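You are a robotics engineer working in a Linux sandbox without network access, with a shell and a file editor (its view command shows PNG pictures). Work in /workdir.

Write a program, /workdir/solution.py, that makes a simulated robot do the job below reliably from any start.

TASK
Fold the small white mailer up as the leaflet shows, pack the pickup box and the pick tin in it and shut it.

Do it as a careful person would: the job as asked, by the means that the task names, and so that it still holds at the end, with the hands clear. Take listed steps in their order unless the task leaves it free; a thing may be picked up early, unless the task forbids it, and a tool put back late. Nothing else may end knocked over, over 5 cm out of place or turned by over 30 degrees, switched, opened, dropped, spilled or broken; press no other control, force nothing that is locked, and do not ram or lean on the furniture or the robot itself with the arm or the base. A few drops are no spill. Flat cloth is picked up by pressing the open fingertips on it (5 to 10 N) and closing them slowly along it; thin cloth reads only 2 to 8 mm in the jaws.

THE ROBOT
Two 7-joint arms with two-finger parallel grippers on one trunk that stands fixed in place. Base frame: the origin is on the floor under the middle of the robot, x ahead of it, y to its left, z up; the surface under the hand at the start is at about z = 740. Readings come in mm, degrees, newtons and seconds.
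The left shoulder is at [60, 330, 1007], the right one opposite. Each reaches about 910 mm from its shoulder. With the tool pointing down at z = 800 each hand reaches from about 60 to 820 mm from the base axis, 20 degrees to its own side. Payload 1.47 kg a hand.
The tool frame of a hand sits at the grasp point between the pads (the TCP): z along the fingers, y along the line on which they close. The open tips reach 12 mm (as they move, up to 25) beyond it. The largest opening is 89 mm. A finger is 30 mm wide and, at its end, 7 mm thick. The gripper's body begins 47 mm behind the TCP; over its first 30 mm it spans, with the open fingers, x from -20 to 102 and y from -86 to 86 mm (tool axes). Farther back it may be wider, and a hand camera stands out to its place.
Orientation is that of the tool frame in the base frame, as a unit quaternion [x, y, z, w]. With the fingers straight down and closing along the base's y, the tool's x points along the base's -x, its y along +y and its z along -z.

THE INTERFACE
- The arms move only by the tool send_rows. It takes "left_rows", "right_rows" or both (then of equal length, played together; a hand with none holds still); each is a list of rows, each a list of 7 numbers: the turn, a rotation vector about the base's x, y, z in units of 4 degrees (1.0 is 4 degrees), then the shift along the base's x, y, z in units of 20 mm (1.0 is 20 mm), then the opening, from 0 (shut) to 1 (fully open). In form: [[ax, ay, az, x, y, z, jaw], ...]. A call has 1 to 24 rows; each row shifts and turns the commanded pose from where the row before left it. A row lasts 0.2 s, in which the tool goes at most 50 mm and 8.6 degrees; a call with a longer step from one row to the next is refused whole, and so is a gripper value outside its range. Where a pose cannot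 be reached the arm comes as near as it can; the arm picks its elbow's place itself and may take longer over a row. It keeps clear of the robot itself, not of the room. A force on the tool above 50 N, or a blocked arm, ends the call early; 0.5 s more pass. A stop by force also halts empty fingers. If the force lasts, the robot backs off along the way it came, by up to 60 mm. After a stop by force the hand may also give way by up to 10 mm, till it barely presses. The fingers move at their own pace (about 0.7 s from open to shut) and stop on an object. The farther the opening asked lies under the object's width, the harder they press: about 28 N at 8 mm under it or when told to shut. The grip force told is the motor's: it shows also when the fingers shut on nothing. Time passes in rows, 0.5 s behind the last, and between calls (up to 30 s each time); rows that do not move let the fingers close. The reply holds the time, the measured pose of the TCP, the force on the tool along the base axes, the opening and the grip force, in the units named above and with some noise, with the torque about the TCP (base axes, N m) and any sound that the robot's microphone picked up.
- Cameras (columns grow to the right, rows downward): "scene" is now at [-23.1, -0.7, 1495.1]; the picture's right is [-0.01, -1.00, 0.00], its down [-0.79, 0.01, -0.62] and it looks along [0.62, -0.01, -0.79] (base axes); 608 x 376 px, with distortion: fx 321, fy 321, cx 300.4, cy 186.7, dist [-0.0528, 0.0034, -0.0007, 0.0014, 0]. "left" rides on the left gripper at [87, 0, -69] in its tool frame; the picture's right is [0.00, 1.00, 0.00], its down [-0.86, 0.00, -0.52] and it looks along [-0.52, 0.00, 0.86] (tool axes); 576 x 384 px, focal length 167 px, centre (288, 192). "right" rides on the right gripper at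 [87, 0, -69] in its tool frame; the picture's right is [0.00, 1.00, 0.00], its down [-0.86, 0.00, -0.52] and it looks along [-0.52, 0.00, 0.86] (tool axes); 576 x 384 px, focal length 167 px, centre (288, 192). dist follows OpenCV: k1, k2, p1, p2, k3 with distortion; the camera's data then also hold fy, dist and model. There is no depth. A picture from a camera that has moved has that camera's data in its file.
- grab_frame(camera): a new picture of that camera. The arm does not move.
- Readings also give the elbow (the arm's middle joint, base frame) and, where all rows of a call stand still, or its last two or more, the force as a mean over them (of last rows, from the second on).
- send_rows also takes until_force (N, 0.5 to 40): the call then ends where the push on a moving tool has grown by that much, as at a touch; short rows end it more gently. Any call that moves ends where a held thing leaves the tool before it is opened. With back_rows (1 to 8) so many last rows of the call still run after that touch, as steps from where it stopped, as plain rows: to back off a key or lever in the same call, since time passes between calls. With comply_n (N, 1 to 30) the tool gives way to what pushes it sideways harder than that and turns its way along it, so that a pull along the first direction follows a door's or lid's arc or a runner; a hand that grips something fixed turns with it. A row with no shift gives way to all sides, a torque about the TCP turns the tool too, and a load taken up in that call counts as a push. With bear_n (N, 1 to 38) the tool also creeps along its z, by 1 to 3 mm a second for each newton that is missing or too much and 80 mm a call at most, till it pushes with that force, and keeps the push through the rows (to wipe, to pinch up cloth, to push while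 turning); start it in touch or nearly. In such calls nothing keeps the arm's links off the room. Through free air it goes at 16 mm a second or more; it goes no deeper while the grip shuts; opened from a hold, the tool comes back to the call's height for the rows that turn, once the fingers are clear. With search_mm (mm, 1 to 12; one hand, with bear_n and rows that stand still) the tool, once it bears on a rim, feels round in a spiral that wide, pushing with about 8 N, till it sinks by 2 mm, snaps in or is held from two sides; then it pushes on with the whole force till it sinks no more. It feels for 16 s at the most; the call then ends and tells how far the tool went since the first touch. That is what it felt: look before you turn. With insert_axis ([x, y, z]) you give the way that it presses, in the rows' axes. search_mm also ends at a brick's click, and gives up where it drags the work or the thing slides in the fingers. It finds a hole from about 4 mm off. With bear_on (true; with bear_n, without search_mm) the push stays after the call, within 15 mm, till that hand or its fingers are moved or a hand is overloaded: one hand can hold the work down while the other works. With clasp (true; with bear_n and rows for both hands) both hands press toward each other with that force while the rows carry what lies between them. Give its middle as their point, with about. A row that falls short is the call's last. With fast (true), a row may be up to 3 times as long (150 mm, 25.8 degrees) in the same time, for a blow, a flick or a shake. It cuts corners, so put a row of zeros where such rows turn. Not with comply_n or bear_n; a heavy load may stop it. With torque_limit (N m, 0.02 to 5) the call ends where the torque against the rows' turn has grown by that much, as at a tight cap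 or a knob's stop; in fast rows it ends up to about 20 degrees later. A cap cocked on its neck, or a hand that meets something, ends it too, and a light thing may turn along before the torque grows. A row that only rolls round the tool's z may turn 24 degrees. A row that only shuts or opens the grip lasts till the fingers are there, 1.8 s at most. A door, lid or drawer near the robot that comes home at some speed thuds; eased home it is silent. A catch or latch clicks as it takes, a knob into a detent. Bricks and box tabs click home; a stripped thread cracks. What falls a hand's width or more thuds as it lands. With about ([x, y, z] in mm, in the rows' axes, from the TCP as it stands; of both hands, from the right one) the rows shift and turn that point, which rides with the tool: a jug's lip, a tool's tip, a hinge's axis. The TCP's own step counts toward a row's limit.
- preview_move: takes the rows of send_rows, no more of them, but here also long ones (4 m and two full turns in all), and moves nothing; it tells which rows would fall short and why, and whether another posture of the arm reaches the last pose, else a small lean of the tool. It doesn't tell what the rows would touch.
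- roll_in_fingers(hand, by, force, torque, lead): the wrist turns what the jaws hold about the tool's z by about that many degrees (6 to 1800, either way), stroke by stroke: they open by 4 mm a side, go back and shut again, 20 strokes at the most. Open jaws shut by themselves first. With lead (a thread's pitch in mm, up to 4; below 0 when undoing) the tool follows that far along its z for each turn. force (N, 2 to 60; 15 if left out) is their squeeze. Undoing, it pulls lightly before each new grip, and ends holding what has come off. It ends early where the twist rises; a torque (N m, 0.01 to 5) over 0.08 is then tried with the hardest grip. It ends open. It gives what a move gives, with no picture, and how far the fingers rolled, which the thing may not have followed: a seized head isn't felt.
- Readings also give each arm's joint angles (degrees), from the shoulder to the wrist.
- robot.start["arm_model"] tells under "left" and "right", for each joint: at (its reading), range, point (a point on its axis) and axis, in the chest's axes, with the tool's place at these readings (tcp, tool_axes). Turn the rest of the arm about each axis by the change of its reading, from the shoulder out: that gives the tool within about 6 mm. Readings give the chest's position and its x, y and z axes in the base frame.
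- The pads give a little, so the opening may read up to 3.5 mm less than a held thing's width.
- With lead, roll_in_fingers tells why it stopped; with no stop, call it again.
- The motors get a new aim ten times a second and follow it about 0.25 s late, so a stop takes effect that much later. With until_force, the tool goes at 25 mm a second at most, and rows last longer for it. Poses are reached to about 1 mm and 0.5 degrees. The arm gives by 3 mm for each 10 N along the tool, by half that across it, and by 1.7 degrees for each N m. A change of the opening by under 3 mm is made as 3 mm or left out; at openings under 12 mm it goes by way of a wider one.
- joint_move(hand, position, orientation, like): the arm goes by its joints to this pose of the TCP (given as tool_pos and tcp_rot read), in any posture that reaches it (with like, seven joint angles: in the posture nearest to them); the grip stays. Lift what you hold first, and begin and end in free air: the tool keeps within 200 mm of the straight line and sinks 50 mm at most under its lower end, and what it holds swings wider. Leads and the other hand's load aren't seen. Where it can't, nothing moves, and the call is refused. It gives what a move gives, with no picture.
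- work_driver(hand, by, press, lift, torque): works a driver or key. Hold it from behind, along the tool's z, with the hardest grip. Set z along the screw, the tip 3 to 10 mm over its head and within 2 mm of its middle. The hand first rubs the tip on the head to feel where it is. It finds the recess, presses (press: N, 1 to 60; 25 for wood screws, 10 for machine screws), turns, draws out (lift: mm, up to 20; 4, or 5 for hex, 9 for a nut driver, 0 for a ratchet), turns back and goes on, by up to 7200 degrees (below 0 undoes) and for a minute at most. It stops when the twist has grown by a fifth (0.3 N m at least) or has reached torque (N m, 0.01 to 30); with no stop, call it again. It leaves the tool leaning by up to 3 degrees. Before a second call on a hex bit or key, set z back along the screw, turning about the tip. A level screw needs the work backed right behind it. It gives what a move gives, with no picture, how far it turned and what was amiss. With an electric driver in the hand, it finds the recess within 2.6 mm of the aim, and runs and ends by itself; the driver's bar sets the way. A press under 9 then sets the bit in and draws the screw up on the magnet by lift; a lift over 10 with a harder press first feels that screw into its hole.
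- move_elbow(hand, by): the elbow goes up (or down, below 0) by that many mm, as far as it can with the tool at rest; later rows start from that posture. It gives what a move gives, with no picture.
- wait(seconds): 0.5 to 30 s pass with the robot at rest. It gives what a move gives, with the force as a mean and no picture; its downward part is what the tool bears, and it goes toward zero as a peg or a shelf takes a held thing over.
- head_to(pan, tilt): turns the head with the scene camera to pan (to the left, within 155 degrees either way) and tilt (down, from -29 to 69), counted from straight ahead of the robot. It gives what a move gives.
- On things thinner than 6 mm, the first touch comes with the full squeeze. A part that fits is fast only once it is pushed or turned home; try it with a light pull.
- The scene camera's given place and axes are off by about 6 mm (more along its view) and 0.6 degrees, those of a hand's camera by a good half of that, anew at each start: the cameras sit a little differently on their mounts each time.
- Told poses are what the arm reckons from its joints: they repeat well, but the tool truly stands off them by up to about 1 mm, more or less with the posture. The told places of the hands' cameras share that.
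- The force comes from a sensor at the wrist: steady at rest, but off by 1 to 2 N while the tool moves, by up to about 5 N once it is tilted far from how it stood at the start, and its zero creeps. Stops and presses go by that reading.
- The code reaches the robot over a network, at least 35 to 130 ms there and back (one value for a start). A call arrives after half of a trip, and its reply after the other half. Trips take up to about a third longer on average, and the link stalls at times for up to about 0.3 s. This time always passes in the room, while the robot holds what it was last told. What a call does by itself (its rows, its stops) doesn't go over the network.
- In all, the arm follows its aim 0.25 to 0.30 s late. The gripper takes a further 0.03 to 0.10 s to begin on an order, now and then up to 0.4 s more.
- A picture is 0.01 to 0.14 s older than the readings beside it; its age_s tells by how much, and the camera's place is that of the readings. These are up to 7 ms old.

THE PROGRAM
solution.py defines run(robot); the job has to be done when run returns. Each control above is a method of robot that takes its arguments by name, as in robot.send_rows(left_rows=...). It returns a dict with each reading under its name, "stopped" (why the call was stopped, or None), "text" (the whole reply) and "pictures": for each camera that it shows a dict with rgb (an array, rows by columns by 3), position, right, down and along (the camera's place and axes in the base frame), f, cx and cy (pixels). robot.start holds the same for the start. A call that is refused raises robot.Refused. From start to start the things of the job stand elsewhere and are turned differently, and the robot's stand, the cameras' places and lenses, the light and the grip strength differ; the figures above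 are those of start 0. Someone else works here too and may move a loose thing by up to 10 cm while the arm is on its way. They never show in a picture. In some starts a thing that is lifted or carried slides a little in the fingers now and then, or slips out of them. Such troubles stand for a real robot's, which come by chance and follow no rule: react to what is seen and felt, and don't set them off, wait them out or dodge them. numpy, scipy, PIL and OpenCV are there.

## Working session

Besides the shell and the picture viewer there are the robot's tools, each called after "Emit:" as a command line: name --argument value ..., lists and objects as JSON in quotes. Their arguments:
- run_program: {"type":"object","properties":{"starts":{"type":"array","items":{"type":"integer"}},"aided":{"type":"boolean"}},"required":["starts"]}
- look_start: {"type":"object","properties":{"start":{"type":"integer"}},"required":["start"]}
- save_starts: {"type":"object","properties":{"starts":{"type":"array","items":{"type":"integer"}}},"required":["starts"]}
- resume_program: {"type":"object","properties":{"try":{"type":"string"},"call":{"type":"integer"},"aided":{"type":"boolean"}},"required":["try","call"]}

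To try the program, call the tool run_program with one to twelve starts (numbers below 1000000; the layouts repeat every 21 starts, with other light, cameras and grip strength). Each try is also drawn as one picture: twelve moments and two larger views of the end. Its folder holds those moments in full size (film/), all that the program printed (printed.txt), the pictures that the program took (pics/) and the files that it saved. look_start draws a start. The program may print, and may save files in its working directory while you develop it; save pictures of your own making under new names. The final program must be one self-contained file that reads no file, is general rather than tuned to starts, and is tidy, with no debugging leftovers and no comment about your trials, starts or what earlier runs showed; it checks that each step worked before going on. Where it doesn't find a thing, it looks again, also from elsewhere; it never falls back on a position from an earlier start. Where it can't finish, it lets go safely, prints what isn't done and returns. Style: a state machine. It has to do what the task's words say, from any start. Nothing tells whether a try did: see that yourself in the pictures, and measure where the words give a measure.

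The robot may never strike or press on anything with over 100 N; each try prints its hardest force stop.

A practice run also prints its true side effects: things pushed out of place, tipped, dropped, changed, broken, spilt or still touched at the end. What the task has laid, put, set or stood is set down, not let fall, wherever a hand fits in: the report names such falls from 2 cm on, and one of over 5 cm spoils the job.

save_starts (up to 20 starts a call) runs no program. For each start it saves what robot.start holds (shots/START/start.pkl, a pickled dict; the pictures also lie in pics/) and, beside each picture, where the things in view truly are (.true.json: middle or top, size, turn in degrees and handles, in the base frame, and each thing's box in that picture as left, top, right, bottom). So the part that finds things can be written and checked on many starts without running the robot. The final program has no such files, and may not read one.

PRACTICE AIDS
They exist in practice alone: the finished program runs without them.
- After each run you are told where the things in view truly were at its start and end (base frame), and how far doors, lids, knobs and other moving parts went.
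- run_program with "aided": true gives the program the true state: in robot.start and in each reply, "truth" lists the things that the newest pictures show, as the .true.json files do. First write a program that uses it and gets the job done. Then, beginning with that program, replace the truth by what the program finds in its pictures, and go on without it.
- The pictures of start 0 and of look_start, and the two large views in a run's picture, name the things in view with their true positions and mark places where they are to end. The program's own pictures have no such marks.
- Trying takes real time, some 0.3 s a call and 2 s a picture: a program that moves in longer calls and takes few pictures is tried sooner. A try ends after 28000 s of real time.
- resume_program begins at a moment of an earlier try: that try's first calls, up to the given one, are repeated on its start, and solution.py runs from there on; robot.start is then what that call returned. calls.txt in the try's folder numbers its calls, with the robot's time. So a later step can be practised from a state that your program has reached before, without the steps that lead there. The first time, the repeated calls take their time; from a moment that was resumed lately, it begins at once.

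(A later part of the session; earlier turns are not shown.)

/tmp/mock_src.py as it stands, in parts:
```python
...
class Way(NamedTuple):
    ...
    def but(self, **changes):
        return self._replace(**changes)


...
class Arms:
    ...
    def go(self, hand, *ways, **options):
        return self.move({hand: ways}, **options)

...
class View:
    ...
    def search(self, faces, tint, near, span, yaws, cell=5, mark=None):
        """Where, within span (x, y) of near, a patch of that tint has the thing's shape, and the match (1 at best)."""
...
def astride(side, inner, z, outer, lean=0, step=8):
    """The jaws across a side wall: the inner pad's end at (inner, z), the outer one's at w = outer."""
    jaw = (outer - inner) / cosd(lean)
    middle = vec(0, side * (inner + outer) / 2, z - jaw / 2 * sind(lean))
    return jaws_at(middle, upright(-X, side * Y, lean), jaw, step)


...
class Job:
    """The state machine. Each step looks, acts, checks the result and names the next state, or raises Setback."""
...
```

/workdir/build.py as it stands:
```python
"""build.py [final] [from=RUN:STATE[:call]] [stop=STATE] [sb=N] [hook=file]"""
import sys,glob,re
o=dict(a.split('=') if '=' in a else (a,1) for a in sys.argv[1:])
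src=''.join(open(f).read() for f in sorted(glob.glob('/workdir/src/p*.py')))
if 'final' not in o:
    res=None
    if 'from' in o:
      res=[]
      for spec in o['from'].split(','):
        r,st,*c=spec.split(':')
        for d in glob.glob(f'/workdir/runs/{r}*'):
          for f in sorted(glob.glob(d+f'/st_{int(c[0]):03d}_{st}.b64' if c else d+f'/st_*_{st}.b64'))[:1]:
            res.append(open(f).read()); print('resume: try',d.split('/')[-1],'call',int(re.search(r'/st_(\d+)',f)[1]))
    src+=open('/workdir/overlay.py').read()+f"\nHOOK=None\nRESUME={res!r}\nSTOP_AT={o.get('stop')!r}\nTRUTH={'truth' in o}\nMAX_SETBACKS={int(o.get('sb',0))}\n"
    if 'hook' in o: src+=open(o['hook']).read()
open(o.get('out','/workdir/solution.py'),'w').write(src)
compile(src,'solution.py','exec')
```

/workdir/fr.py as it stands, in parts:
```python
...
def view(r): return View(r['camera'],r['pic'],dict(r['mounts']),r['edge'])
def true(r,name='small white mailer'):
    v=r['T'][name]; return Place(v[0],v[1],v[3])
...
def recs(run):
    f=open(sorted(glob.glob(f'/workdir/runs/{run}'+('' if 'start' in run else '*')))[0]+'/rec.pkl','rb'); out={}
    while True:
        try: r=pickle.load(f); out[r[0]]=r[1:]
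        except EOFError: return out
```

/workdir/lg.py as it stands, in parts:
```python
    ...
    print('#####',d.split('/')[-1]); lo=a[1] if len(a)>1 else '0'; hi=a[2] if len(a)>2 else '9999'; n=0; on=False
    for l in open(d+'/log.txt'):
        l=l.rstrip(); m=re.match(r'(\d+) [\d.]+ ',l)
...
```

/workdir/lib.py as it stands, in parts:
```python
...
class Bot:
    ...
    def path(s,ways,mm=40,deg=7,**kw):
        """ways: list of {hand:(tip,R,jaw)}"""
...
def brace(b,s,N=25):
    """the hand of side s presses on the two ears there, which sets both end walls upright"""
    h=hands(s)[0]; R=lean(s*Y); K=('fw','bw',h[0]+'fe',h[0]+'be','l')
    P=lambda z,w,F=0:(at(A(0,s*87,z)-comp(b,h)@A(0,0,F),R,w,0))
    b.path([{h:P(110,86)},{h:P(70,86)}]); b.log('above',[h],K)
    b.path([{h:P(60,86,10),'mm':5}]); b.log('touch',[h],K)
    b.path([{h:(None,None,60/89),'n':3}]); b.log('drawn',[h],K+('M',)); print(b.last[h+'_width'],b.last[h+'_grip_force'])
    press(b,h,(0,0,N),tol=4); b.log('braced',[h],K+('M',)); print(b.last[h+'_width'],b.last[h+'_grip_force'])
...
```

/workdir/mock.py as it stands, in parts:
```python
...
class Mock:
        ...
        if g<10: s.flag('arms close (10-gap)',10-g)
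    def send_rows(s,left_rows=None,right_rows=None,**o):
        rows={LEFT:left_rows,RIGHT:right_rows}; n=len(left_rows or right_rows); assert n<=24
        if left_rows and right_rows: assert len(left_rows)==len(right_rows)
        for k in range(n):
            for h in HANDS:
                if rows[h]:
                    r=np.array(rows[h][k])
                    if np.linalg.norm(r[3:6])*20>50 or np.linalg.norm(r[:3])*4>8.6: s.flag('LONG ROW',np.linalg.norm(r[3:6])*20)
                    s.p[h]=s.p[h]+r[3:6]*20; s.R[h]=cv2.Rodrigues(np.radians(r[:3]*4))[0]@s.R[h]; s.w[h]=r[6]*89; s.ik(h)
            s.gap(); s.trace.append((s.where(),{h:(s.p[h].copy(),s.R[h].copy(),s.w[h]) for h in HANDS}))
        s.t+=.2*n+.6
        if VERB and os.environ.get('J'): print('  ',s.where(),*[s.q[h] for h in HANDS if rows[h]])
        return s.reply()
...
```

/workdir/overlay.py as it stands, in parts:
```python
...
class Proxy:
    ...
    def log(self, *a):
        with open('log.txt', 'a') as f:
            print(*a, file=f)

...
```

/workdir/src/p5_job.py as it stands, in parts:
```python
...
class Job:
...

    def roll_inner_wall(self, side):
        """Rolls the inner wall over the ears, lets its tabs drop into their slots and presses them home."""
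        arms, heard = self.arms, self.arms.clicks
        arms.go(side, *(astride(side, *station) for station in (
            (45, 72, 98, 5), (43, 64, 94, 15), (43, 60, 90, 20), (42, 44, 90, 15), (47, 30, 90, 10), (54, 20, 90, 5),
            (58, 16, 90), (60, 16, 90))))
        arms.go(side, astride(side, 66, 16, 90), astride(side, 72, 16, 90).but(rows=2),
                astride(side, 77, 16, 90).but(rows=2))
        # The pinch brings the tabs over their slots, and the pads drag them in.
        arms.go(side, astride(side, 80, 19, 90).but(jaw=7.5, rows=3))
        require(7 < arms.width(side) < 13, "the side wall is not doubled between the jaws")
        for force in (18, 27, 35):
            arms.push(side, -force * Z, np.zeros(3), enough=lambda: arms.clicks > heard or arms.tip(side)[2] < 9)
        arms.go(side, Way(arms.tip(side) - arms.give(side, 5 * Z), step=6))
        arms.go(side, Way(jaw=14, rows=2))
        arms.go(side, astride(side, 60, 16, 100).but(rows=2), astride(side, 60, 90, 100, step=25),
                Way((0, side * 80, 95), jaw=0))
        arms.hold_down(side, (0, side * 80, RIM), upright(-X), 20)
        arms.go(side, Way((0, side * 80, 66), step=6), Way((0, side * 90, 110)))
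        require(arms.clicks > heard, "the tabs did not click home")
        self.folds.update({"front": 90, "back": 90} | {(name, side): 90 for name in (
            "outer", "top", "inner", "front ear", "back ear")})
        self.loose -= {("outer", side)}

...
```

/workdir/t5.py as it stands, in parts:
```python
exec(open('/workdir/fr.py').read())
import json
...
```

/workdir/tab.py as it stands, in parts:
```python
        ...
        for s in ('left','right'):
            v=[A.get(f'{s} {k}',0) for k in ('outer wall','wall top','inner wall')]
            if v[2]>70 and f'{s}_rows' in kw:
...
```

```bash
cd /workdir && cat > latch.py <<'E'
exec(open('/workdir/fr.py').read())
import re,os
for d in sorted(glob.glob('/workdir/runs/0*')):
    if d.split('/')[-1][:3]<sys.argv[1] or not os.path.exists(d+'/log.txt'): continue
    L=[l for l in open(d+'/log.txt') if 'roll_inner_wall' in l]
    if not L: continue
    R=recs(d.split('/')[-1]); print('##',d.split('/')[-1])
    for l in L:
        n=int(l.split()[0]); name,kw,r=R[n]
        h='left' if 'left_rows' in kw else 'right'
        m=re.search(r'\|%s (\S+) F(\S+)'%h[0].upper(),l)
        T={t['name'].replace('small white mailer ',''):t.get('now') for t in r.get('truth') or []}
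        if r[h+'_width']<20 and float(m[1].split(',')[2])<40 or 'click' in r['text']:
          print(n,h[0],m[1],'F',m[2],'w%.1f'%r[h+'_width'],'jaw %.1f'%(kw[h+'_rows'][-1][6]*89),'g%.1f'%r[h+'_grip_force'],[T.get(h+k) for k in (' outer wall',' wall top',' inner wall')],'CLICK' if 'click' in r['text'] else '')
E
python3 latch.py 046
```

```text
## 048_start0
135 l 0.1,83.2,5.9 F 0.2,-0.4,0.2 w14.0 jaw 13.0 g0.2 [89.8, 69.5, 108.6] 
136 l -0.1,83.3,6.7 F 0.1,-0.1,-0.1 w14.0 jaw 13.0 g0.3 [89.8, 69.5, 108.6] 
137 l -0.2,83.9,6.4 F 0.1,-2.4,0.2 w9.2 jaw 0.0 g27.6 [90.0, 69.7, 110.3] 
## 048_start16
156 l 0.3,84.2,6.9 F -0.6,-0.7,0.1 w14.0 jaw 13.0 g0.1 [89.8, 69.6, 107.7] 
157 l 0.1,83.4,6.8 F -0.2,-0.1,0.1 w14.0 jaw 13.0 g0.1 [89.8, 69.6, 107.6] 
158 l 0.1,84.6,6.8 F 0.2,0.3,0.3 w9.1 jaw 0.0 g28.0 [90.0, 69.5, 110.6] 
## 048_start9
156 l -0.2,84.9,10.0 F 1.0,-1.3,6.6 w15.7 jaw 13.0 g9.3 [89.5, 71.7, 101.9] 
157 l 0.1,87.0,9.4 F 1.0,-1.3,4.1 w9.6 jaw 0.0 g18.8 [90.1, 69.7, 110.4] 
185 r -0.7,-84.8,6.8 F 0.5,0.1,0.2 w13.3 jaw 13.0 g0.1 [0.2, 45.2, 0.1] 
186 r -1.1,-86.0,6.3 F 0.3,-0.0,0.3 w0.0 jaw 0.0 g21.3 [0.2, 45.2, 0.1] 
210 r -0.9,-83.7,6.0 F 0.5,-0.1,0.2 w13.3 jaw 13.0 g0.0 [0.2, 46.8, 0.1] 
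211 r -0.4,-86.1,6.3 F 0.2,0.1,0.1 w0.0 jaw 0.0 g20.2 [0.2, 46.8, 0.1] 
## 052_start0
136 l 1.0,80.9,11.8 F -0.4,-0.1,2.2 w15.5 jaw 13.0 g7.8 [89.4, 72.2, 101.0] 
137 l 1.0,81.1,11.7 F 0.6,-1.2,4.6 w15.2 jaw 13.0 g7.0 [89.4, 71.8, 101.8] 
138 l 0.9,83.3,11.4 F 0.1,0.2,5.5 w9.2 jaw 0.0 g12.0 [90.0, 69.5, 110.5] 
139 l 0.8,83.4,11.4 F 3.0,-0.8,6.9 w9.2 jaw 0.0 g12.0 [90.0, 69.6, 110.5] 
140 l 0.7,83.4,11.3 F 2.2,-1.1,11.9 w9.2 jaw 0.0 g11.6 [90.0, 69.7, 110.4] 
141 l 0.8,83.4,11.1 F 4.2,-2.0,13.5 w9.2 jaw 0.0 g11.7 [90.0, 69.9, 110.1] 
142 l 0.5,83.4,10.8 F 5.8,-2.9,16.5 w9.2 jaw 0.0 g12.6 [90.0, 70.4, 109.7] 
143 l -0.6,83.7,8.9 F 6.8,-3.8,18.4 w9.2 jaw 0.0 g27.9 [89.7, 78.1, 102.2] 
144 l -0.8,83.8,8.8 F 7.7,-3.0,22.6 w9.2 jaw 0.0 g27.7 [89.7, 78.5, 101.9] 
145 l -0.9,83.9,8.7 F 10.5,-5.1,23.7 w9.2 jaw 0.0 g27.2 [89.7, 78.8, 101.5] 
146 l -1.2,84.1,8.5 F 11.3,-4.9,28.5 w9.2 jaw 0.0 g27.6 [89.7, 79.4, 101.0] 
147 l 0.3,84.5,9.3 F -0.6,1.0,1.0 w9.2 jaw 0.0 g27.9 [89.8, 80.1, 100.3] CLICK
## 053_start0
135 l 0.2,79.7,11.2 F 0.1,-4.8,5.4 w15.5 jaw 13.0 g7.0 [89.4, 72.3, 100.8] 
136 l 0.5,82.6,10.9 F -0.1,-3.2,4.7 w9.2 jaw 0.0 g28.1 [90.0, 70.4, 109.7] 
137 l -0.1,82.8,10.8 F 7.2,-1.7,19.2 w9.2 jaw 0.0 g27.7 [90.0, 70.8, 109.4] 
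138 l -0.2,82.9,10.7 F 4.0,-3.5,21.4 w9.2 jaw 0.0 g28.0 [89.9, 71.1, 109.0] 
139 l -0.2,82.9,10.7 F 3.3,-1.6,22.4 w9.2 jaw 0.0 g28.0 [89.9, 71.6, 108.6] 
140 l -0.3,82.9,10.6 F 2.3,-0.9,24.3 w9.2 jaw 0.0 g27.2 [89.9, 72.3, 107.9] 
141 l -0.2,83.0,10.6 F -0.9,0.4,4.6 w9.2 jaw 0.0 g27.9 [89.9, 73.1, 107.1] 
142 l -1.7,83.2,8.6 F -0.1,0.1,0.3 w14.0 jaw 14.0 g0.1 [89.7, 74.7, 104.4] 
143 l -0.3,83.5,8.6 F -1.6,-1.3,0.3 w9.2 jaw 0.0 g28.0 [89.8, 75.6, 104.7] 
144 l -1.7,83.9,7.9 F 7.1,-3.0,18.5 w9.2 jaw 0.0 g27.8 [89.8, 75.8, 104.5] 
145 l -1.8,83.9,7.9 F 3.4,-3.1,21.5 w9.2 jaw 0.0 g28.5 [89.8, 76.1, 104.2] 
146 l -1.9,83.9,7.8 F 2.8,-1.5,22.2 w9.2 jaw 0.0 g27.6 [89.8, 76.4, 103.9] 
147 l -1.9,83.9,7.8 F 3.7,-1.3,23.6 w9.2 jaw 0.0 g27.8 [89.8, 76.9, 103.4] 
148 l -1.8,83.9,7.8 F -1.8,0.2,2.8 w9.2 jaw 0.0 g28.5 [89.8, 77.5, 102.9] 
149 l -3.2,84.0,5.3 F -0.1,0.2,0.4 w14.5 jaw 14.0 g0.1 [89.7, 77.6, 101.6] 
153 l -0.7,79.7,63.6 F 4.6,-2.4,17.3 w0.0 jaw 0.0 g21.3 [89.5, 84.4, 94.8] CLICK
## 054_start0
129 l -0.6,79.8,11.4 F -1.2,-3.6,5.6 w16.0 jaw 13.0 g9.1 [89.4, 72.7, 100.1] 
130 l -1.1,84.0,11.4 F 0.8,-3.3,0.5 w9.2 jaw 0.0 g21.7 [90.0, 69.1, 111.0] 
131 l -0.9,84.1,11.4 F -3.7,0.7,13.8 w9.2 jaw 0.0 g21.3 [90.0, 69.2, 110.9] 
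132 l -1.0,83.4,11.7 F 0.1,-2.4,0.5 w12.8 jaw 12.5 g1.6 [89.7, 69.6, 106.5] 
133 l -1.3,83.0,4.7 F 0.4,0.1,4.0 w13.2 jaw 12.5 g1.7 [89.7, 69.6, 106.6] 
134 l -2.0,85.6,10.0 F -0.3,0.5,-2.2 w9.5 jaw 0.0 g18.5 [90.0, 68.7, 111.3] 
135 l -1.8,86.1,5.0 F 1.6,-1.1,1.1 w9.2 jaw 0.0 g17.8 [90.0, 69.6, 110.5] 
136 l -2.8,87.0,4.7 F 1.5,-0.1,2.9 w12.5 jaw 12.5 g0.1 [90.0, 69.6, 109.9] 
137 l -2.8,84.8,4.4 F 0.9,1.0,2.9 w12.5 jaw 12.5 g0.0 [89.9, 69.5, 109.4] 
## 055_start0
132 l -0.3,80.7,10.0 F 0.5,-2.2,5.1 w16.5 jaw 13.0 g9.4 [89.3, 73.1, 99.2] 
133 l -0.4,84.4,11.1 F -0.3,-0.9,-1.4 w9.2 jaw 7.5 g19.2 [90.0, 69.5, 110.5] 
134 l -1.8,85.2,9.9 F 5.1,-2.9,9.1 w9.5 jaw 7.5 g19.0 [90.0, 70.2, 109.9] 
135 l -1.9,85.2,9.8 F 2.9,-1.1,14.9 w9.5 jaw 7.5 g18.9 [90.0, 70.8, 109.3] 
136 l -1.9,85.2,9.8 F 3.4,-2.8,14.1 w9.5 jaw 7.5 g18.6 [89.9, 71.3, 108.9] 
137 l -1.9,85.2,9.7 F 0.9,-0.8,15.5 w9.5 jaw 7.5 g18.8 [89.9, 71.7, 108.5] 
138 l -1.9,85.2,9.4 F 5.4,-2.1,22.2 w9.5 jaw 7.5 g19.1 [89.9, 73.3, 106.9] 
139 l -2.0,85.4,9.0 F 2.2,-2.9,23.3 w9.5 jaw 7.5 g19.3 [89.8, 75.1, 105.1] 
140 l -2.0,85.3,8.5 F 2.3,0.4,25.4 w9.5 jaw 7.5 g19.7 [89.7, 80.2, 100.2] CLICK
141 l -2.2,85.2,8.4 F 0.6,-1.2,3.1 w9.5 jaw 7.5 g19.6 [89.7, 80.3, 100.1] 
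142 l -4.4,86.5,5.5 F -0.0,0.1,0.3 w13.5 jaw 14.0 g0.0 [89.6, 80.7, 98.8] 
165 r 0.1,-81.6,8.9 F -0.3,2.4,6.3 w16.8 jaw 13.0 g9.8 [89.3, 73.5, 98.6] 
166 r -0.2,-85.5,9.2 F 1.1,0.8,-2.7 w9.2 jaw 7.5 g16.7 [89.9, 71.8, 108.3] 
167 r -1.9,-86.2,8.4 F 5.2,2.3,6.7 w9.5 jaw 7.5 g16.3 [89.9, 72.3, 107.8] 
168 r -2.0,-86.3,8.3 F 5.7,1.9,11.3 w9.5 jaw 7.5 g17.2 [89.9, 73.0, 107.2] 
169 r -1.9,-86.3,8.2 F 2.9,1.0,14.8 w9.5 jaw 7.5 g16.8 [89.9, 73.5, 106.7] 
170 r -2.0,-86.3,8.2 F 3.1,1.1,14.1 w9.5 jaw 7.5 g16.7 [89.8, 74.0, 106.2] 
171 r -1.8,-86.2,7.6 F 4.4,1.3,21.2 w9.5 jaw 7.5 g17.3 [89.7, 79.2, 101.1] 
172 r -1.8,-86.3,7.4 F 4.0,2.6,21.8 w9.5 jaw 7.5 g17.0 [89.7, 80.4, 100.0] CLICK
173 r -1.8,-86.3,7.1 F 2.9,0.5,24.2 w9.5 jaw 7.5 g17.2 [89.7, 80.6, 99.8] 
174 r -2.2,-86.4,6.7 F 1.2,0.3,24.4 w9.5 jaw 7.5 g17.6 [89.7, 80.7, 99.7] 
175 r -2.2,-86.4,6.5 F 0.6,2.4,4.9 w9.5 jaw 7.5 g17.1 [89.7, 80.8, 99.6] 
176 r -2.1,-86.4,6.6 F 0.3,0.9,0.4 w13.5 jaw 14.0 g0.1 [89.6, 80.8, 98.4] 
## 059_start2
148 l -0.5,82.7,7.0 F -0.2,-1.9,-0.7 w12.8 jaw 13.0 g1.1 [89.8, 69.5, 107.5] 
149 l -0.4,84.6,10.5 F -0.7,-0.5,-2.0 w10.4 jaw 7.5 g5.9 [90.0, 68.6, 111.2] 
150 l -6.5,86.7,3.9 F 1.7,-0.4,4.3 w10.0 jaw 7.5 g4.6 [90.0, 68.5, 111.5] 
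151 l -6.5,86.8,3.7 F 4.5,-1.7,12.7 w10.0 jaw 7.5 g4.4 [90.0, 68.5, 111.5] 
152 l -6.6,86.8,3.7 F 4.7,-1.8,12.3 w10.0 jaw 7.5 g4.4 [90.0, 68.5, 111.5] 
153 l -6.6,86.8,3.6 F 1.8,-0.8,15.6 w10.0 jaw 7.5 g4.3 [90.0, 68.5, 111.5] 
154 l -6.6,86.7,3.5 F 4.4,-2.4,20.6 w10.4 jaw 7.5 g5.1 [90.0, 68.5, 111.5] 
155 l -6.7,86.7,3.4 F 3.4,-1.7,23.0 w10.4 jaw 7.5 g4.8 [90.0, 68.5, 111.5] 
156 l -6.7,86.7,3.4 F 3.3,-1.6,23.2 w10.4 jaw 7.5 g5.3 [90.0, 68.5, 111.5] 
157 l -6.7,86.6,3.5 F 0.5,-0.6,26.2 w10.4 jaw 7.5 g5.1 [90.0, 68.5, 111.5] 
158 l -6.8,86.5,3.5 F 5.0,-1.5,31.3 w10.4 jaw 7.5 g7.6 [90.0, 68.4, 111.6] 
159 l -6.8,86.6,3.5 F 2.1,-1.0,30.7 w10.4 jaw 7.5 g7.4 [90.0, 68.3, 111.6] 
160 l -6.8,86.6,3.5 F 1.7,-1.9,32.1 w10.4 jaw 7.5 g7.6 [90.0, 68.3, 111.7] 
161 l -6.8,86.8,3.8 F 1.8,0.2,7.7 w10.0 jaw 7.5 g6.2 [90.1, 67.8, 112.1] 
162 l -7.1,86.5,4.4 F -0.1,-0.9,0.7 w14.4 jaw 14.0 g0.8 [89.9, 65.6, 111.3] 
168 l -15.9,83.4,38.4 F 3.9,-0.6,-1.3 w9.6 jaw 0.0 g27.8 [90.0, 68.3, 111.7] 
169 l -21.0,84.8,31.1 F 3.0,0.1,-1.5 w9.6 jaw 0.0 g27.7 [90.0, 67.8, 112.2] 
170 l -25.7,86.0,24.9 F 4.0,-0.9,-0.2 w9.6 jaw 0.0 g27.8 [90.0, 67.6, 112.3] 
## 060_start1
174 l -0.2,83.4,16.6 F 0.0,-1.2,-0.4 w14.4 jaw 13.0 g1.0 [89.6, 66.1, 107.4] 
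175 l -0.0,83.6,17.0 F 0.0,0.0,-0.7 w13.7 jaw 13.0 g1.6 [89.7, 65.8, 108.7] 
176 l 0.1,85.3,19.3 F 0.2,2.0,-1.6 w9.2 jaw 7.5 g9.1 [90.2, 65.7, 114.1] 
177 l -2.2,85.6,16.5 F 5.0,-2.8,8.2 w9.6 jaw 7.5 g9.0 [90.2, 65.8, 114.1] 
178 l -3.0,85.4,14.8 F 5.9,-3.9,10.9 w9.6 jaw 7.5 g9.3 [90.2, 66.0, 113.9] 
179 l -3.5,85.6,13.3 F 4.6,-2.6,11.1 w9.6 jaw 7.5 g8.9 [90.2, 66.3, 113.6] 
180 l -3.9,85.6,11.0 F 4.1,-1.0,11.9 w9.6 jaw 7.5 g10.3 [90.1, 66.6, 113.3] 
181 l -6.1,85.6,5.4 F 6.5,-5.2,13.2 w9.6 jaw 7.5 g9.7 [90.1, 67.4, 112.6] 
182 l -7.1,85.9,5.2 F 2.3,0.7,3.2 w9.6 jaw 7.5 g9.5 [90.1, 67.6, 112.4] 
183 l -7.4,85.6,5.7 F 0.5,-1.4,0.8 w14.1 jaw 14.0 g1.1 [89.9, 66.4, 110.8] 
187 l -13.1,86.4,37.9 F 3.6,0.9,-3.8 w12.9 jaw 0.0 g24.5 [90.3, 62.5, 117.2] 
188 l -19.5,88.3,27.2 F 4.0,1.1,-3.5 w10.0 jaw 0.0 g24.5 [90.2, 64.0, 115.8] 
189 l -22.6,88.7,21.1 F 5.3,0.8,1.7 w10.0 jaw 0.0 g24.7 [90.2, 65.4, 114.4] 
190 l -23.4,88.7,20.6 F 6.7,-0.4,8.9 w10.0 jaw 0.0 g24.9 [90.1, 66.7, 113.2] 
```

```bash
cd /workdir && grep -n "def prise" -A26 src_058/p5_job.py; grep -n "def roll_inner_wall" -A26 src_058/p5_job.py; for d in runs/059* runs/060_start1 runs/048*; do echo $d; grep "prise" $d/log.txt | grep "lift_lid\|back_wall" | sed 's/|l [^|]*//' | cut -c1-150; done; cat tab.py
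```

```text
209:    def prise(self, hand, edge, out, radius, jaw, lean, force, top):
210-        """Lifts a flat panel by a pad's friction on its edge, to the angle top, and lets it spring part way back."""
211-        arms = self.arms
212-
213-        def pad(clear, z, step):
214-            return behind(edge + clear * out + z * Z, out, lean, jaw, step=step)
215-
216-        arms.go(hand, pad(12, 40, 40), pad(12, 9, 15))
217-        zero = arms.force(hand)
218-        touch = pad(0, 0, 4)
219-        arms.go(hand, pad(12, 0, 4), touch, touch.but(tip=touch.tip - arms.give(hand, force * out)))
220-        arms.push(hand, -force * out - 3 * Z, zero, np.array([out, Z]))
221-        require((arms.force(hand) - zero) @ out > 0.6 * force, "the finger did not find the card's edge")
222-        start, first = arms.aim(hand).tip, math.degrees(16 / radius)
223-        arms.go(hand, *(Way(start + radius * ((cosd(a) - 1) * out + sind(a) * Z), step=4 if a <= first else 10)
224-                        for a in (*np.linspace(0, first, 3)[1:], *np.linspace(first, top, 6)[1:])), Way(rows=2))
225-        load = arms.force(hand)
226-        arms.go(hand, pad(15, radius * sind(top), 20), Way(rows=2))
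227-        require(np.linalg.norm(load - arms.force(hand)) > 0.8, "the card's edge slipped off the finger")
228-
229-    def crease(self, hand, end, v, arc, last):
230-        """Bends an end wall far over, so that it springs back to about upright."""
231-        arms = self.arms
232-        zero = arms.force(hand)
233-        arms.go(hand, *(on_end_wall(end, v, angle, lean) for angle, lean in arc + ((120, 40), (140, 33), (155, 28))))
234-        for angle in last:
235-            if np.linalg.norm(arms.force(hand) - zero) < 27:
536:    def roll_inner_wall(self, side):
537-        """Rolls the inner wall over the ears, lets its tabs drop into their slots and presses them home."""
538-        arms, heard = self.arms, self.arms.clicks
539-        arms.go(side, *(astride(side, *station) for station in (
540-            (45, 72, 98, 5), (43, 64, 94, 15), (43, 60, 90, 20), (42, 44, 90, 15), (47, 30, 90, 10), (54, 18, 90, 5),
541-            (58, 10, 90), (60, 8, 90))))
542-        arms.go(side, astride(side, 66, 8, 90), astride(side, 72, 8, 90).but(rows=2), astride(side, 77, 8, 90).but(rows=2))
543-        # The pinch brings the tabs over their slots, and the pads drag them in.
544-        arms.go(side, astride(side, 80, 12, 90).but(jaw=7.5, rows=3))
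545-        require(7 < arms.width(side) < 13, "the side wall is not doubled between the jaws")
546-        for force in (18, 27, 35):
547-            if arms.clicks == heard:
548-                arms.push(side, -force * Z, np.zeros(3))
549-        arms.go(side, Way(arms.tip(side) - arms.give(side, 5 * Z), step=6))
550-        arms.go(side, Way(jaw=14, rows=2))
551-        arms.go(side, astride(side, 60, 9, 100).but(rows=2), astride(side, 60, 90, 100, step=25),
552-                Way((0, side * 80, 95), jaw=0))
553-        arms.hold_down(side, (0, side * 80, RIM), upright(-X), 20)
554-        arms.go(side, Way((0, side * 80, 66), step=6), Way((0, side * 90, 110)))
555-        require(arms.clicks > heard, "the tabs did not click home")
556-        self.folds.update({"front": 90, "back": 90} | {(name, side): 90 for name in (
557-            "outer", "top", "inner", "front ear", "back ear")})
558-        self.loose -= {("outer", side)}
559-
560-    def left_wall(self):
561-        arms = self.arms
562-        self.look_from_both_sides()
runs/059_start1
32 44.8 lift_lid:1144>prise:952  |R 245.9,0.1,7.1 F0.0,-0.2,0.0 w70.3 # 
33 47.2 lift_lid:1144>prise:955  |R 232.5,0.3,-2.5 F7.7,-0.4,-0.1 w72.2 # M@589,-14,741,-64,0
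34 48.1 lift_lid:1144>prise:956  |R 232.6,0.4,-2.5 F5.2,0.2,3.4 w71.8 # 
35 52.0 lift_lid:1144>prise:959  |R 197.9,-0.6,102.5 F5.6,-1.0,2.4 w71.8 # M@588,-14,741,-65,0 T=7 L=27 B=9
36 53.7 lift_lid:1144>prise:962  |R 248.8,-0.1,104.5 F-0.0,-0.1,-0.2 w70.3 # T=0 B=-0 L=5
54 83.6 lift_lid:1144>prise:952  |R 250.8,-1.0,8.5 F4.1,-0.8,2.6 w69.9 # M@588,-5,741,-61,0 T=99 L=6 B=-0
55 86.1 lift_lid:1144>prise:955  |R 233.1,-0.6,-0.8 F5.9,-3.7,5.1 w71.8 # T=122 L=4
56 87.2 lift_lid:1144>prise:956  |R 228.8,1.0,-0.8 F7.0,-3.7,6.5 w72.5 # T=125 L=5
57 88.2 lift_lid:1144>prise:956  |R 223.8,1.7,-0.8 F6.8,-2.5,5.1 w72.5 # M@588,-5,741,-60,0 T=128 L=7
58 89.9 lift_lid:1144>prise:956  |R 218.7,2.4,-0.7 F6.2,-4.0,7.9 w73.3 # T=132 L=9
59 91.0 lift_lid:1144>prise:956  |R 212.0,4.8,-0.5 F5.8,-2.3,5.1 w72.9 # T=136
runs/059_start10
runs/059_start11
runs/059_start14
runs/059_start15
51 85.1 lift_lid:1144>prise:952  |R 245.8,-0.3,6.3 F0.4,0.2,0.3 w69.8 # 
52 87.4 lift_lid:1144>prise:955  |R 233.5,0.6,-2.2 F8.3,1.4,0.6 w71.6 # 
53 88.3 lift_lid:1144>prise:956  |R 233.7,0.3,-2.2 F5.7,2.4,2.3 w71.6 # 
54 89.1 lift_lid:1144>prise:956  |R 233.5,0.4,-2.3 F7.0,2.8,3.6 w71.6 # 
55 93.0 lift_lid:1144>prise:959  |R 198.4,-1.5,102.2 F6.3,-0.7,3.0 w71.6 # M@444,31,741,-65,0 T=8 L=29 B=7
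56 95.4 lift_lid:1144>prise:962  |R 247.9,-0.3,102.7 F0.0,0.1,-0.1 w69.8 # T=0 B=-0 L=6
75 121.8 lift_lid:1144>prise:952  |R 244.0,-0.6,5.9 F0.1,0.2,0.3 w69.8 # 
76 124.0 lift_lid:1144>prise:955  |R 227.0,-1.0,-1.4 F1.8,1.0,2.5 w70.6 # 
77 124.8 lift_lid:1144>prise:956  |R 222.8,-2.3,-1.4 F0.1,0.2,1.0 w69.8 # 
78 125.9 lift_lid:1144>prise:956  |R 218.8,-3.4,-1.3 F1.3,0.7,2.7 w70.6 # 
79 126.9 lift_lid:1144>prise:956  |R 214.7,-4.3,-1.3 F2.0,0.5,2.9 w70.6 # 
80 127.8 lift_lid:1144>prise:956  |R 210.5,-5.3,-1.4 F2.0,0.2,3.5 w70.6 # 
runs/059_start2
44 63.4 lift_lid:1144>prise:952  |R 246.2,0.3,7.1 F-0.3,-0.1,0.3 w70.4 # 
45 65.7 lift_lid:1144>prise:955  |R 233.2,0.4,-1.6 F7.6,0.3,1.4 w72.0 # M@490,61,741,-65,0
46 66.6 lift_lid:1144>prise:956  |R 233.5,0.2,-1.5 F5.6,1.7,2.5 w71.6 # 
47 70.6 lift_lid:1144>prise:959  |R 199.4,-0.9,103.2 F5.6,-1.2,2.6 w71.6 # T=7 L=26 B=9
48 72.3 lift_lid:1144>prise:962  |R 249.7,-0.1,103.6 F-0.3,-0.1,-0.1 w70.4 # T=0 B=-0 L=5
runs/059_start3
32 43.3 lift_lid:1144>prise:952  |R 246.9,-0.0,6.0 F-0.0,0.1,0.1 w70.0 # 
33 45.7 lift_lid:1144>prise:955  |R 233.4,0.3,-2.9 F7.2,-0.2,1.4 w71.5 # 
34 46.5 lift_lid:1144>prise:956  |R 233.4,0.3,-2.9 F5.2,-0.4,4.2 w71.5 # 
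35 47.3 lift_lid:1144>prise:956  |R 233.4,0.3,-2.9 F6.3,-0.2,2.8 w71.5 # 
36 51.0 lift_lid:1144>prise:959  |R 198.3,0.1,102.5 F6.1,-1.4,2.5 w71.5 # M@539,32,741,-65,0 T=7 L=28 B=8
37 52.6 lift_lid:1144>prise:962  |R 250.5,0.3,102.3 F0.1,0.2,-0.1 w70.0 # T=0 B=-0 L=6
runs/059_start4
51 78.7 lift_lid:1144>prise:952  |R 247.6,-0.2,7.5 F0.3,-0.0,0.1 w69.9 # 
52 81.0 lift_lid:1144>prise:955  |R 234.3,0.3,-1.7 F7.1,-0.0,0.8 w71.5 # 
53 81.8 lift_lid:1144>prise:956  |R 234.2,0.3,-1.8 F6.8,1.4,2.2 w71.5 # 
54 85.6 lift_lid:1144>prise:959  |R 199.4,-0.9,102.8 F6.3,-0.3,2.6 w71.5 # M@445,0,741,-65,0 T=7 L=28 B=8
55 87.2 lift_lid:1144>prise:962  |R 250.6,0.0,103.6 F-0.2,0.2,-0.1 w69.9 # T=0 B=-0 L=6
runs/060_start1
58 96.4 lift_lid:1218>prise_flap:1199  |R 246.0,0.0,6.4 F-0.1,-0.1,0.1 w69.6 # 
59 98.7 lift_lid:1218>prise_flap:1201  |R 233.3,0.6,-2.3 F7.3,0.9,0.9 w71.0 # 
60 99.6 lift_lid:1218>prise_flap:1202  |R 233.2,0.4,-2.3 F5.7,1.2,2.5 w71.0 # 
61 103.7 lift_lid:1218>prise_flap:1205  |R 199.6,-0.8,102.4 F5.6,-0.9,2.4 w71.0 # M@556,14,741,-80,0 T=7 L=26 B=9
62 105.4 lift_lid:1218>prise_flap:1208  |R 249.1,0.1,103.4 F-0.1,-0.2,0.2 w69.6 # T=0 B=-0 L=5
runs/048_start0
31 36.9 lift_lid:1117>prise:934  |R 246.6,0.1,8.1 F-0.2,0.4,-0.3 w70.0 # 
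32 39.2 lift_lid:1117>prise:937  |R 233.0,1.3,0.3 F6.0,0.3,4.0 w71.5 # 
33 42.6 lift_lid:1117>prise:940  |R 198.3,-0.1,104.2 F5.8,0.5,2.4 w71.5 # M@490,17,741,-65,0 T=7 L=26 B=8
34 43.8 lift_lid:1117>prise:943  |R 250.1,-0.1,104.6 F-0.3,0.5,-0.3 w70.0 # T=0 B=-0 L=5
runs/048_start16
49 72.9 lift_lid:1117>prise:934  |R 246.1,-1.2,8.9 F-0.1,0.4,0.4 w69.9 # 
50 75.1 lift_lid:1117>prise:937  |R 233.1,-0.0,0.6 F6.8,0.9,2.7 w71.5 # 
51 78.6 lift_lid:1117>prise:940  |R 197.4,-0.7,105.9 F5.9,-0.4,2.8 w71.5 # M@444,45,741,-65,0 T=7 L=29 B=7
52 79.8 lift_lid:1117>prise:943  |R 249.1,-1.7,106.1 F0.1,0.7,0.0 w69.9 # T=0 B=-0 L=6
runs/048_start9
49 72.8 lift_lid:1117>prise:934  |R 246.1,-0.4,8.3 F-0.0,0.1,0.3 w69.9 # 
50 75.2 lift_lid:1117>prise:937  |R 233.8,0.6,-0.2 F7.9,-0.3,3.3 w71.6 # 
51 76.0 lift_lid:1117>prise:938  |R 233.9,0.6,0.0 F5.9,0.2,2.7 w71.3 # 
52 79.4 lift_lid:1117>prise:940  |R 199.7,-0.3,104.5 F5.7,-1.6,2.5 w71.3 # M@541,-30,741,-65,0 T=7 L=25 B=9
53 80.6 lift_lid:1117>prise:943  |R 248.4,-0.3,104.7 F-0.5,0.3,0.1 w69.9 # T=0 B=-0 L=5
"""tab.py RUN from to: the tab's place in the side wall's plane"""
import sys,glob,pickle,math,numpy as np
def recs(d):
    f=open(d+'/rec.pkl','rb'); out=[]
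    while True:
        try: out.append(pickle.load(f))
        except EOFError: return out
def tab(o,t,i):
    w,z=88.2,1.5
    for L,a in ((59,o),(6.9,o+t),(59.9,o+t+i)):
        w+=L*math.cos(math.radians(a)); z+=L*math.sin(math.radians(a))
    return w,z
if __name__=='__main__':
  for d in sorted(glob.glob(f'/workdir/runs/{sys.argv[1]}*')):
    print(d); A={}
    for n,name,kw,r in recs(d):
        for t in r.get('truth') or []:
            if 'now' in t: A[t['name'].replace('small white mailer ','')]=t['now']
        if not int(sys.argv[2])<=n<=int(sys.argv[3]): continue
        for s in ('left','right'):
            v=[A.get(f'{s} {k}',0) for k in ('outer wall','wall top','inner wall')]
            if v[2]>70 and f'{s}_rows' in kw:
                print(n,s,'o %.1f t %.1f i %.1f'%tuple(v),'tab w %.2f z %.2f'%tab(*v),'F',np.round(r[s+'_contact_force']),'w',r[s+'_width'],'ears %.1f %.1f'%(A.get(s+' front ear',0),A.get(s+' back ear',0)),'F/B %.1f %.1f'%(A['front wall'],A['back wall']),'CLICK'*('click' in r['text']))
```

```bash
cd /workdir && cat > h4.py <<'E'
def _roll(self, side):
    arms, heard = self.arms, self.arms.clicks
    for station in ((45, 72, 98, 5), (43, 64, 94, 15), (55, 62, 90, 20), (67, 59, 90, 20), (68, 56, 90, 20), (68, 52, 90, 20), (68, 48, 90, 15),
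                    (68, 42, 90, 10), (68, 34, 90, 5), (68, 26, 90), (69, 18, 90), (71, 14, 90), (73, 13, 90), (75, 12, 90), (77, 12, 90), (79, 12, 90)):
        arms.go(side, astride(side, *station))
    arms.go(side, astride(side, 80, 13, 90).but(jaw=7.5, rows=3))
    raise SystemExit
Job.roll_inner_wall = _roll
E
python3 build.py from=060_start1:LEFT_WALL hook=h4.py
```

```text
resume: try 060_start1 call 152
```

Emit:
resume_program --try "060_start1" --call 152 --aided true

```text
start 1: the program ran to its end; ended at 348 s after 38 calls; force stops 0; side effects: pk box right front ear is still touched; pk box right back ear is still touched; pk box left side is still touched; pk box right dust is still touched; pk box left inner is still touched; picture: runs/061_start1/film.png
truly, at the start (base frame, mm): small white mailer middle [601.0, -127.0, 741.0], turned -80.0 degrees; pickup box middle [706.0, 223.0, 749.0], turned -77.0 degrees; small white mailer inside top [605.0, -126.0, 743.0], turned -80.0 degrees; pick tin middle [650.0, -378.0, 748.0], turned 11.0 degrees; small white mailer left front ear middle [501.0, -34.0, 741.0], turned to -0.0 degrees (shut 90.0, open 0.0); small white mailer right front ear middle [539.0, -248.0, 741.0], turned to -0.0 degrees (shut 90.0, open 0.0); small white mailer front wall middle [519.0, -141.0, 741.0], turned to 0.0 degrees (shut 90.0, open 0.0); small white mailer left inner wall middle [569.0, 54.0, 741.0], turned to 0.0 degrees (shut 90.0, open 0.0); small white mailer left wall top middle [575.0, 22.0, 741.0], turned to 0.0 degrees (shut 90.0, open 0.0); small white mailer left outer wall middle [581.0, -11.0, 741.0], turned to -0.0 degrees (shut 90.0, open 0.0); small white mailer right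 outer wall middle [622.0, -243.0, 741.0], turned to -0.0 degrees (shut 90.0, open 0.0); small white mailer right wall top middle [627.0, -275.0, 741.0], turned to 0.0 degrees (shut 90.0, open 0.0); small white mailer right inner wall middle [633.0, -307.0, 741.0], turned to 0.0 degrees (shut 90.0, open 0.0); small white mailer left back ear middle [663.0, -6.0, 741.0], turned to 0.0 degrees (shut 90.0, open 0.0)
truly, at the end (base frame, mm): small white mailer middle [536.0, -7.0, 741.0], turned -91.0 degrees; pickup box middle [706.0, 271.0, 749.0], turned -78.0 degrees; small white mailer inside top [540.0, -7.0, 743.0], turned -91.0 degrees; pick tin middle [650.0, -378.0, 748.0], turned 11.0 degrees; small white mailer left wall top middle [537.0, 80.0, 802.0], turned to 71.1 degrees (shut 90.0, open 0.0); small white mailer left outer wall middle [537.0, 83.0, 771.0], turned to 88.1 degrees (shut 90.0, open 0.0); small white mailer left inner wall middle [536.0, 48.0, 801.0], turned to 23.9 degrees (shut 90.0, open 0.0); small white mailer left back ear middle [566.0, 78.0, 769.0], turned to 89.4 degrees (shut 90.0, open 0.0); small white mailer left front ear middle [508.0, 79.0, 769.0], turned to 89.4 degrees (shut 90.0, open 0.0); small white mailer right front ear middle [505.0, -97.0, 769.0], turned to 76.4 degrees (shut 90.0, open 0.0); small white mailer right back ear middle [565.0, -96.0, 769.0], turned to 80.3 degrees (shut 90.0, open 0.0); small white mailer right outer wall middle [535.0, -125.0, 742.0], turned to 0.1 degrees (shut 90.0, open 0.0); small white mailer right lid wing middle [602.0, -106.0, 851.0], turned to -0.0 degrees (shut 90.0, open 0.0); small white mailer left lid wing middle [604.0, 91.0, 851.0], turned to 0.1 degrees (shut 90.0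, open 0.0); small white mailer right wall top middle [534.0, -157.0, 742.0], turned to 0.7 degrees (shut 90.0, open 0.0); small white mailer back wall middle [589.0, -7.0, 771.0], turned to 92.1 degrees (shut 90.0, open 0.0)
truly, parts that move: small white mailer left front ear turns from 90 (shut) to 0 (open) degrees: -0 at the start, -44.7 to 154.8 on the way, 89.4 at the end; small white mailer right front ear turns from 90 (shut) to 0 (open) degrees: -0 at the start, -44.7 to 154.1 on the way, 76.4 at the end; small white mailer front wall turns from 90 (shut) to 0 (open) degrees: 0 at the start, 0 to 152.2 on the way, 92.5 at the end; small white mailer left inner wall turns from 90 (shut) to 0 (open) degrees: 0 at the start, 0 to 23.9 on the way, 23.9 at the end; small white mailer left wall top turns from 90 (shut) to 0 (open) degrees: 0 at the start, 0 to 76.2 on the way, 71.1 at the end; small white mailer left outer wall turns from 90 (shut) to 0 (open) degrees: -0 at the start, -0 to 90.5 on the way, 88.1 at the end; small white mailer right outer wall turns from 90 (shut) to 0 (open) degrees: -0 at the start, -0.9 to 7.9 on the way, 0.1 at the end; small white mailer right wall top turns from 90 (shut) to 0 (open) degrees: 0 at the start, 0 to 0.7 on the way, 0.7 at the end
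end t 348.0 calls 190 rbe=80 ro=0 T=-0 L=-20 B=92 F=92 lbe=90 rfe=76 lfe=90 lo=89 li=24 lt=71
```

```bash
cd /workdir; grep "^1[789][0-9] " runs/061_start1/log.txt | cut -c1-220
```

```text
170 317.3 locate:1693>locate:941 right # 
171 320.3 left_wall:1409  |R 4.4,-84.8,43.3 F-1.4,-0.6,6.8 w90.3 # li=10 lbe=94 B=76
172 322.6 left_wall:1410  |R 0.5,-83.7,49.3 F-0.8,-0.3,3.8 w50.0 # rbe=80 lbe=90 F=92 >> stopped in row 7 (right hand): the held thing left the tool
173 323.7 left_wall:1410  |L -0.4,82.6,80.1 F0.8,0.3,1.0 w50.0 |R -1.1,-84.3,47.2 F-0.8,0.8,8.2 w51.1 # li=9 lt=55 rfe=77 F=92
174 325.0 left_wall:1412  |L 0.6,70.9,67.7 F0.3,1.0,1.6 w53.3 |r -1.3,-84.5,47.0 F-0.7,0.7,7.6 w51.1 # li=13 lt=65 rbe=80 L=-20
175 326.1 left_wall:1412  |L 0.6,67.1,55.6 F0.2,0.6,2.0 w53.6 |r -1.3,-84.7,46.9 F-1.0,0.2,8.0 w51.1 # lt=67 li=22 rfe=76
176 327.5 left_wall:1412  |L 0.6,72.1,56.6 F0.7,0.2,2.5 w36.3 |r -1.4,-85.1,46.3 F-0.4,0.5,6.9 w50.7 # M@535,-6,741,0,0 lt=72 lo=89 rfe=77 rbe=81
177 329.0 left_wall:1412  |L 0.9,77.0,59.0 F0.6,-1.7,6.9 w25.5 |r -1.8,-85.2,46.0 F-1.1,0.2,7.0 w51.1 # li=20
178 330.4 left_wall:1412  |L 0.9,77.0,59.0 F-1.8,-0.4,12.7 w25.2 |r -1.9,-85.3,46.0 F-0.8,0.4,6.5 w50.7 # 
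179 331.3 left_wall:1412  |L 1.0,77.0,58.7 F-5.6,1.5,20.5 w25.2 |r -1.9,-85.3,46.0 F-0.5,0.4,6.1 w50.7 # lt=73
180 332.8 left_wall:1412  |L 1.2,77.0,59.8 F-9.1,4.0,27.3 w24.8 |r -1.9,-85.2,45.9 F-0.4,0.2,5.9 w50.7 # li=19
181 333.7 left_wall:1412  |L 1.4,75.3,60.2 F-13.2,6.1,37.1 w28.1 |r -2.0,-85.4,45.8 F-0.1,0.5,5.5 w50.7 # lt=74 rfe=76
182 335.1 left_wall:1412  |L 2.0,73.0,58.8 F-15.3,3.9,44.2 w34.4 |r -2.1,-85.6,45.8 F-0.3,-0.1,5.6 w50.7 # M@536,-6,741,0,0 lo=89 rbe=80
183 336.6 left_wall:1412  |L 4.6,78.9,34.8 F1.8,2.2,13.0 w33.7 |r -1.7,-85.3,45.6 F-0.8,-0.2,6.3 w50.7 # M@536,-6,741,-1,0 lt=76 li=12 lo=89 B=92
184 337.5 left_wall:1412  |L 4.8,79.0,31.0 F-2.0,4.7,21.6 w33.7 |r -1.8,-85.4,45.6 F-0.6,-0.0,6.0 w50.7 # lt=75 li=19
185 338.4 left_wall:1412  |L 4.8,78.8,30.4 F-5.8,5.7,28.5 w34.0 |r -1.8,-85.4,45.6 F-0.3,-0.0,5.7 w50.7 # M@536,-7,741,-1,0 lt=72 li=22
186 339.3 left_wall:1412  |L 4.8,78.7,30.3 F-6.2,4.9,29.2 w34.0 |r -1.8,-85.5,45.6 F-0.2,0.1,5.6 w50.7 # 
187 340.1 left_wall:1412  |L 5.0,78.6,30.1 F-6.5,4.2,30.3 w34.4 |r -1.8,-85.5,45.6 F-0.1,-0.1,5.6 w50.7 # lt=71 li=22
188 341.0 left_wall:1412  |L 5.1,78.6,30.0 F-4.2,2.3,29.3 w34.4 |r -1.8,-85.5,45.6 F-0.3,0.1,5.7 w50.7 # 
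189 341.9 left_wall:1412  |L 5.1,78.6,30.0 F-3.5,0.9,28.6 w34.4 |r -1.8,-85.5,45.6 F-0.4,-0.0,5.7 w50.7 # 
190 348.0 left_wall:1412  |L 5.3,79.0,29.9 F-2.5,-0.8,26.0 w34.0 |r -1.8,-85.6,45.5 F-0.4,-0.0,5.7 w50.7 # li=24
```

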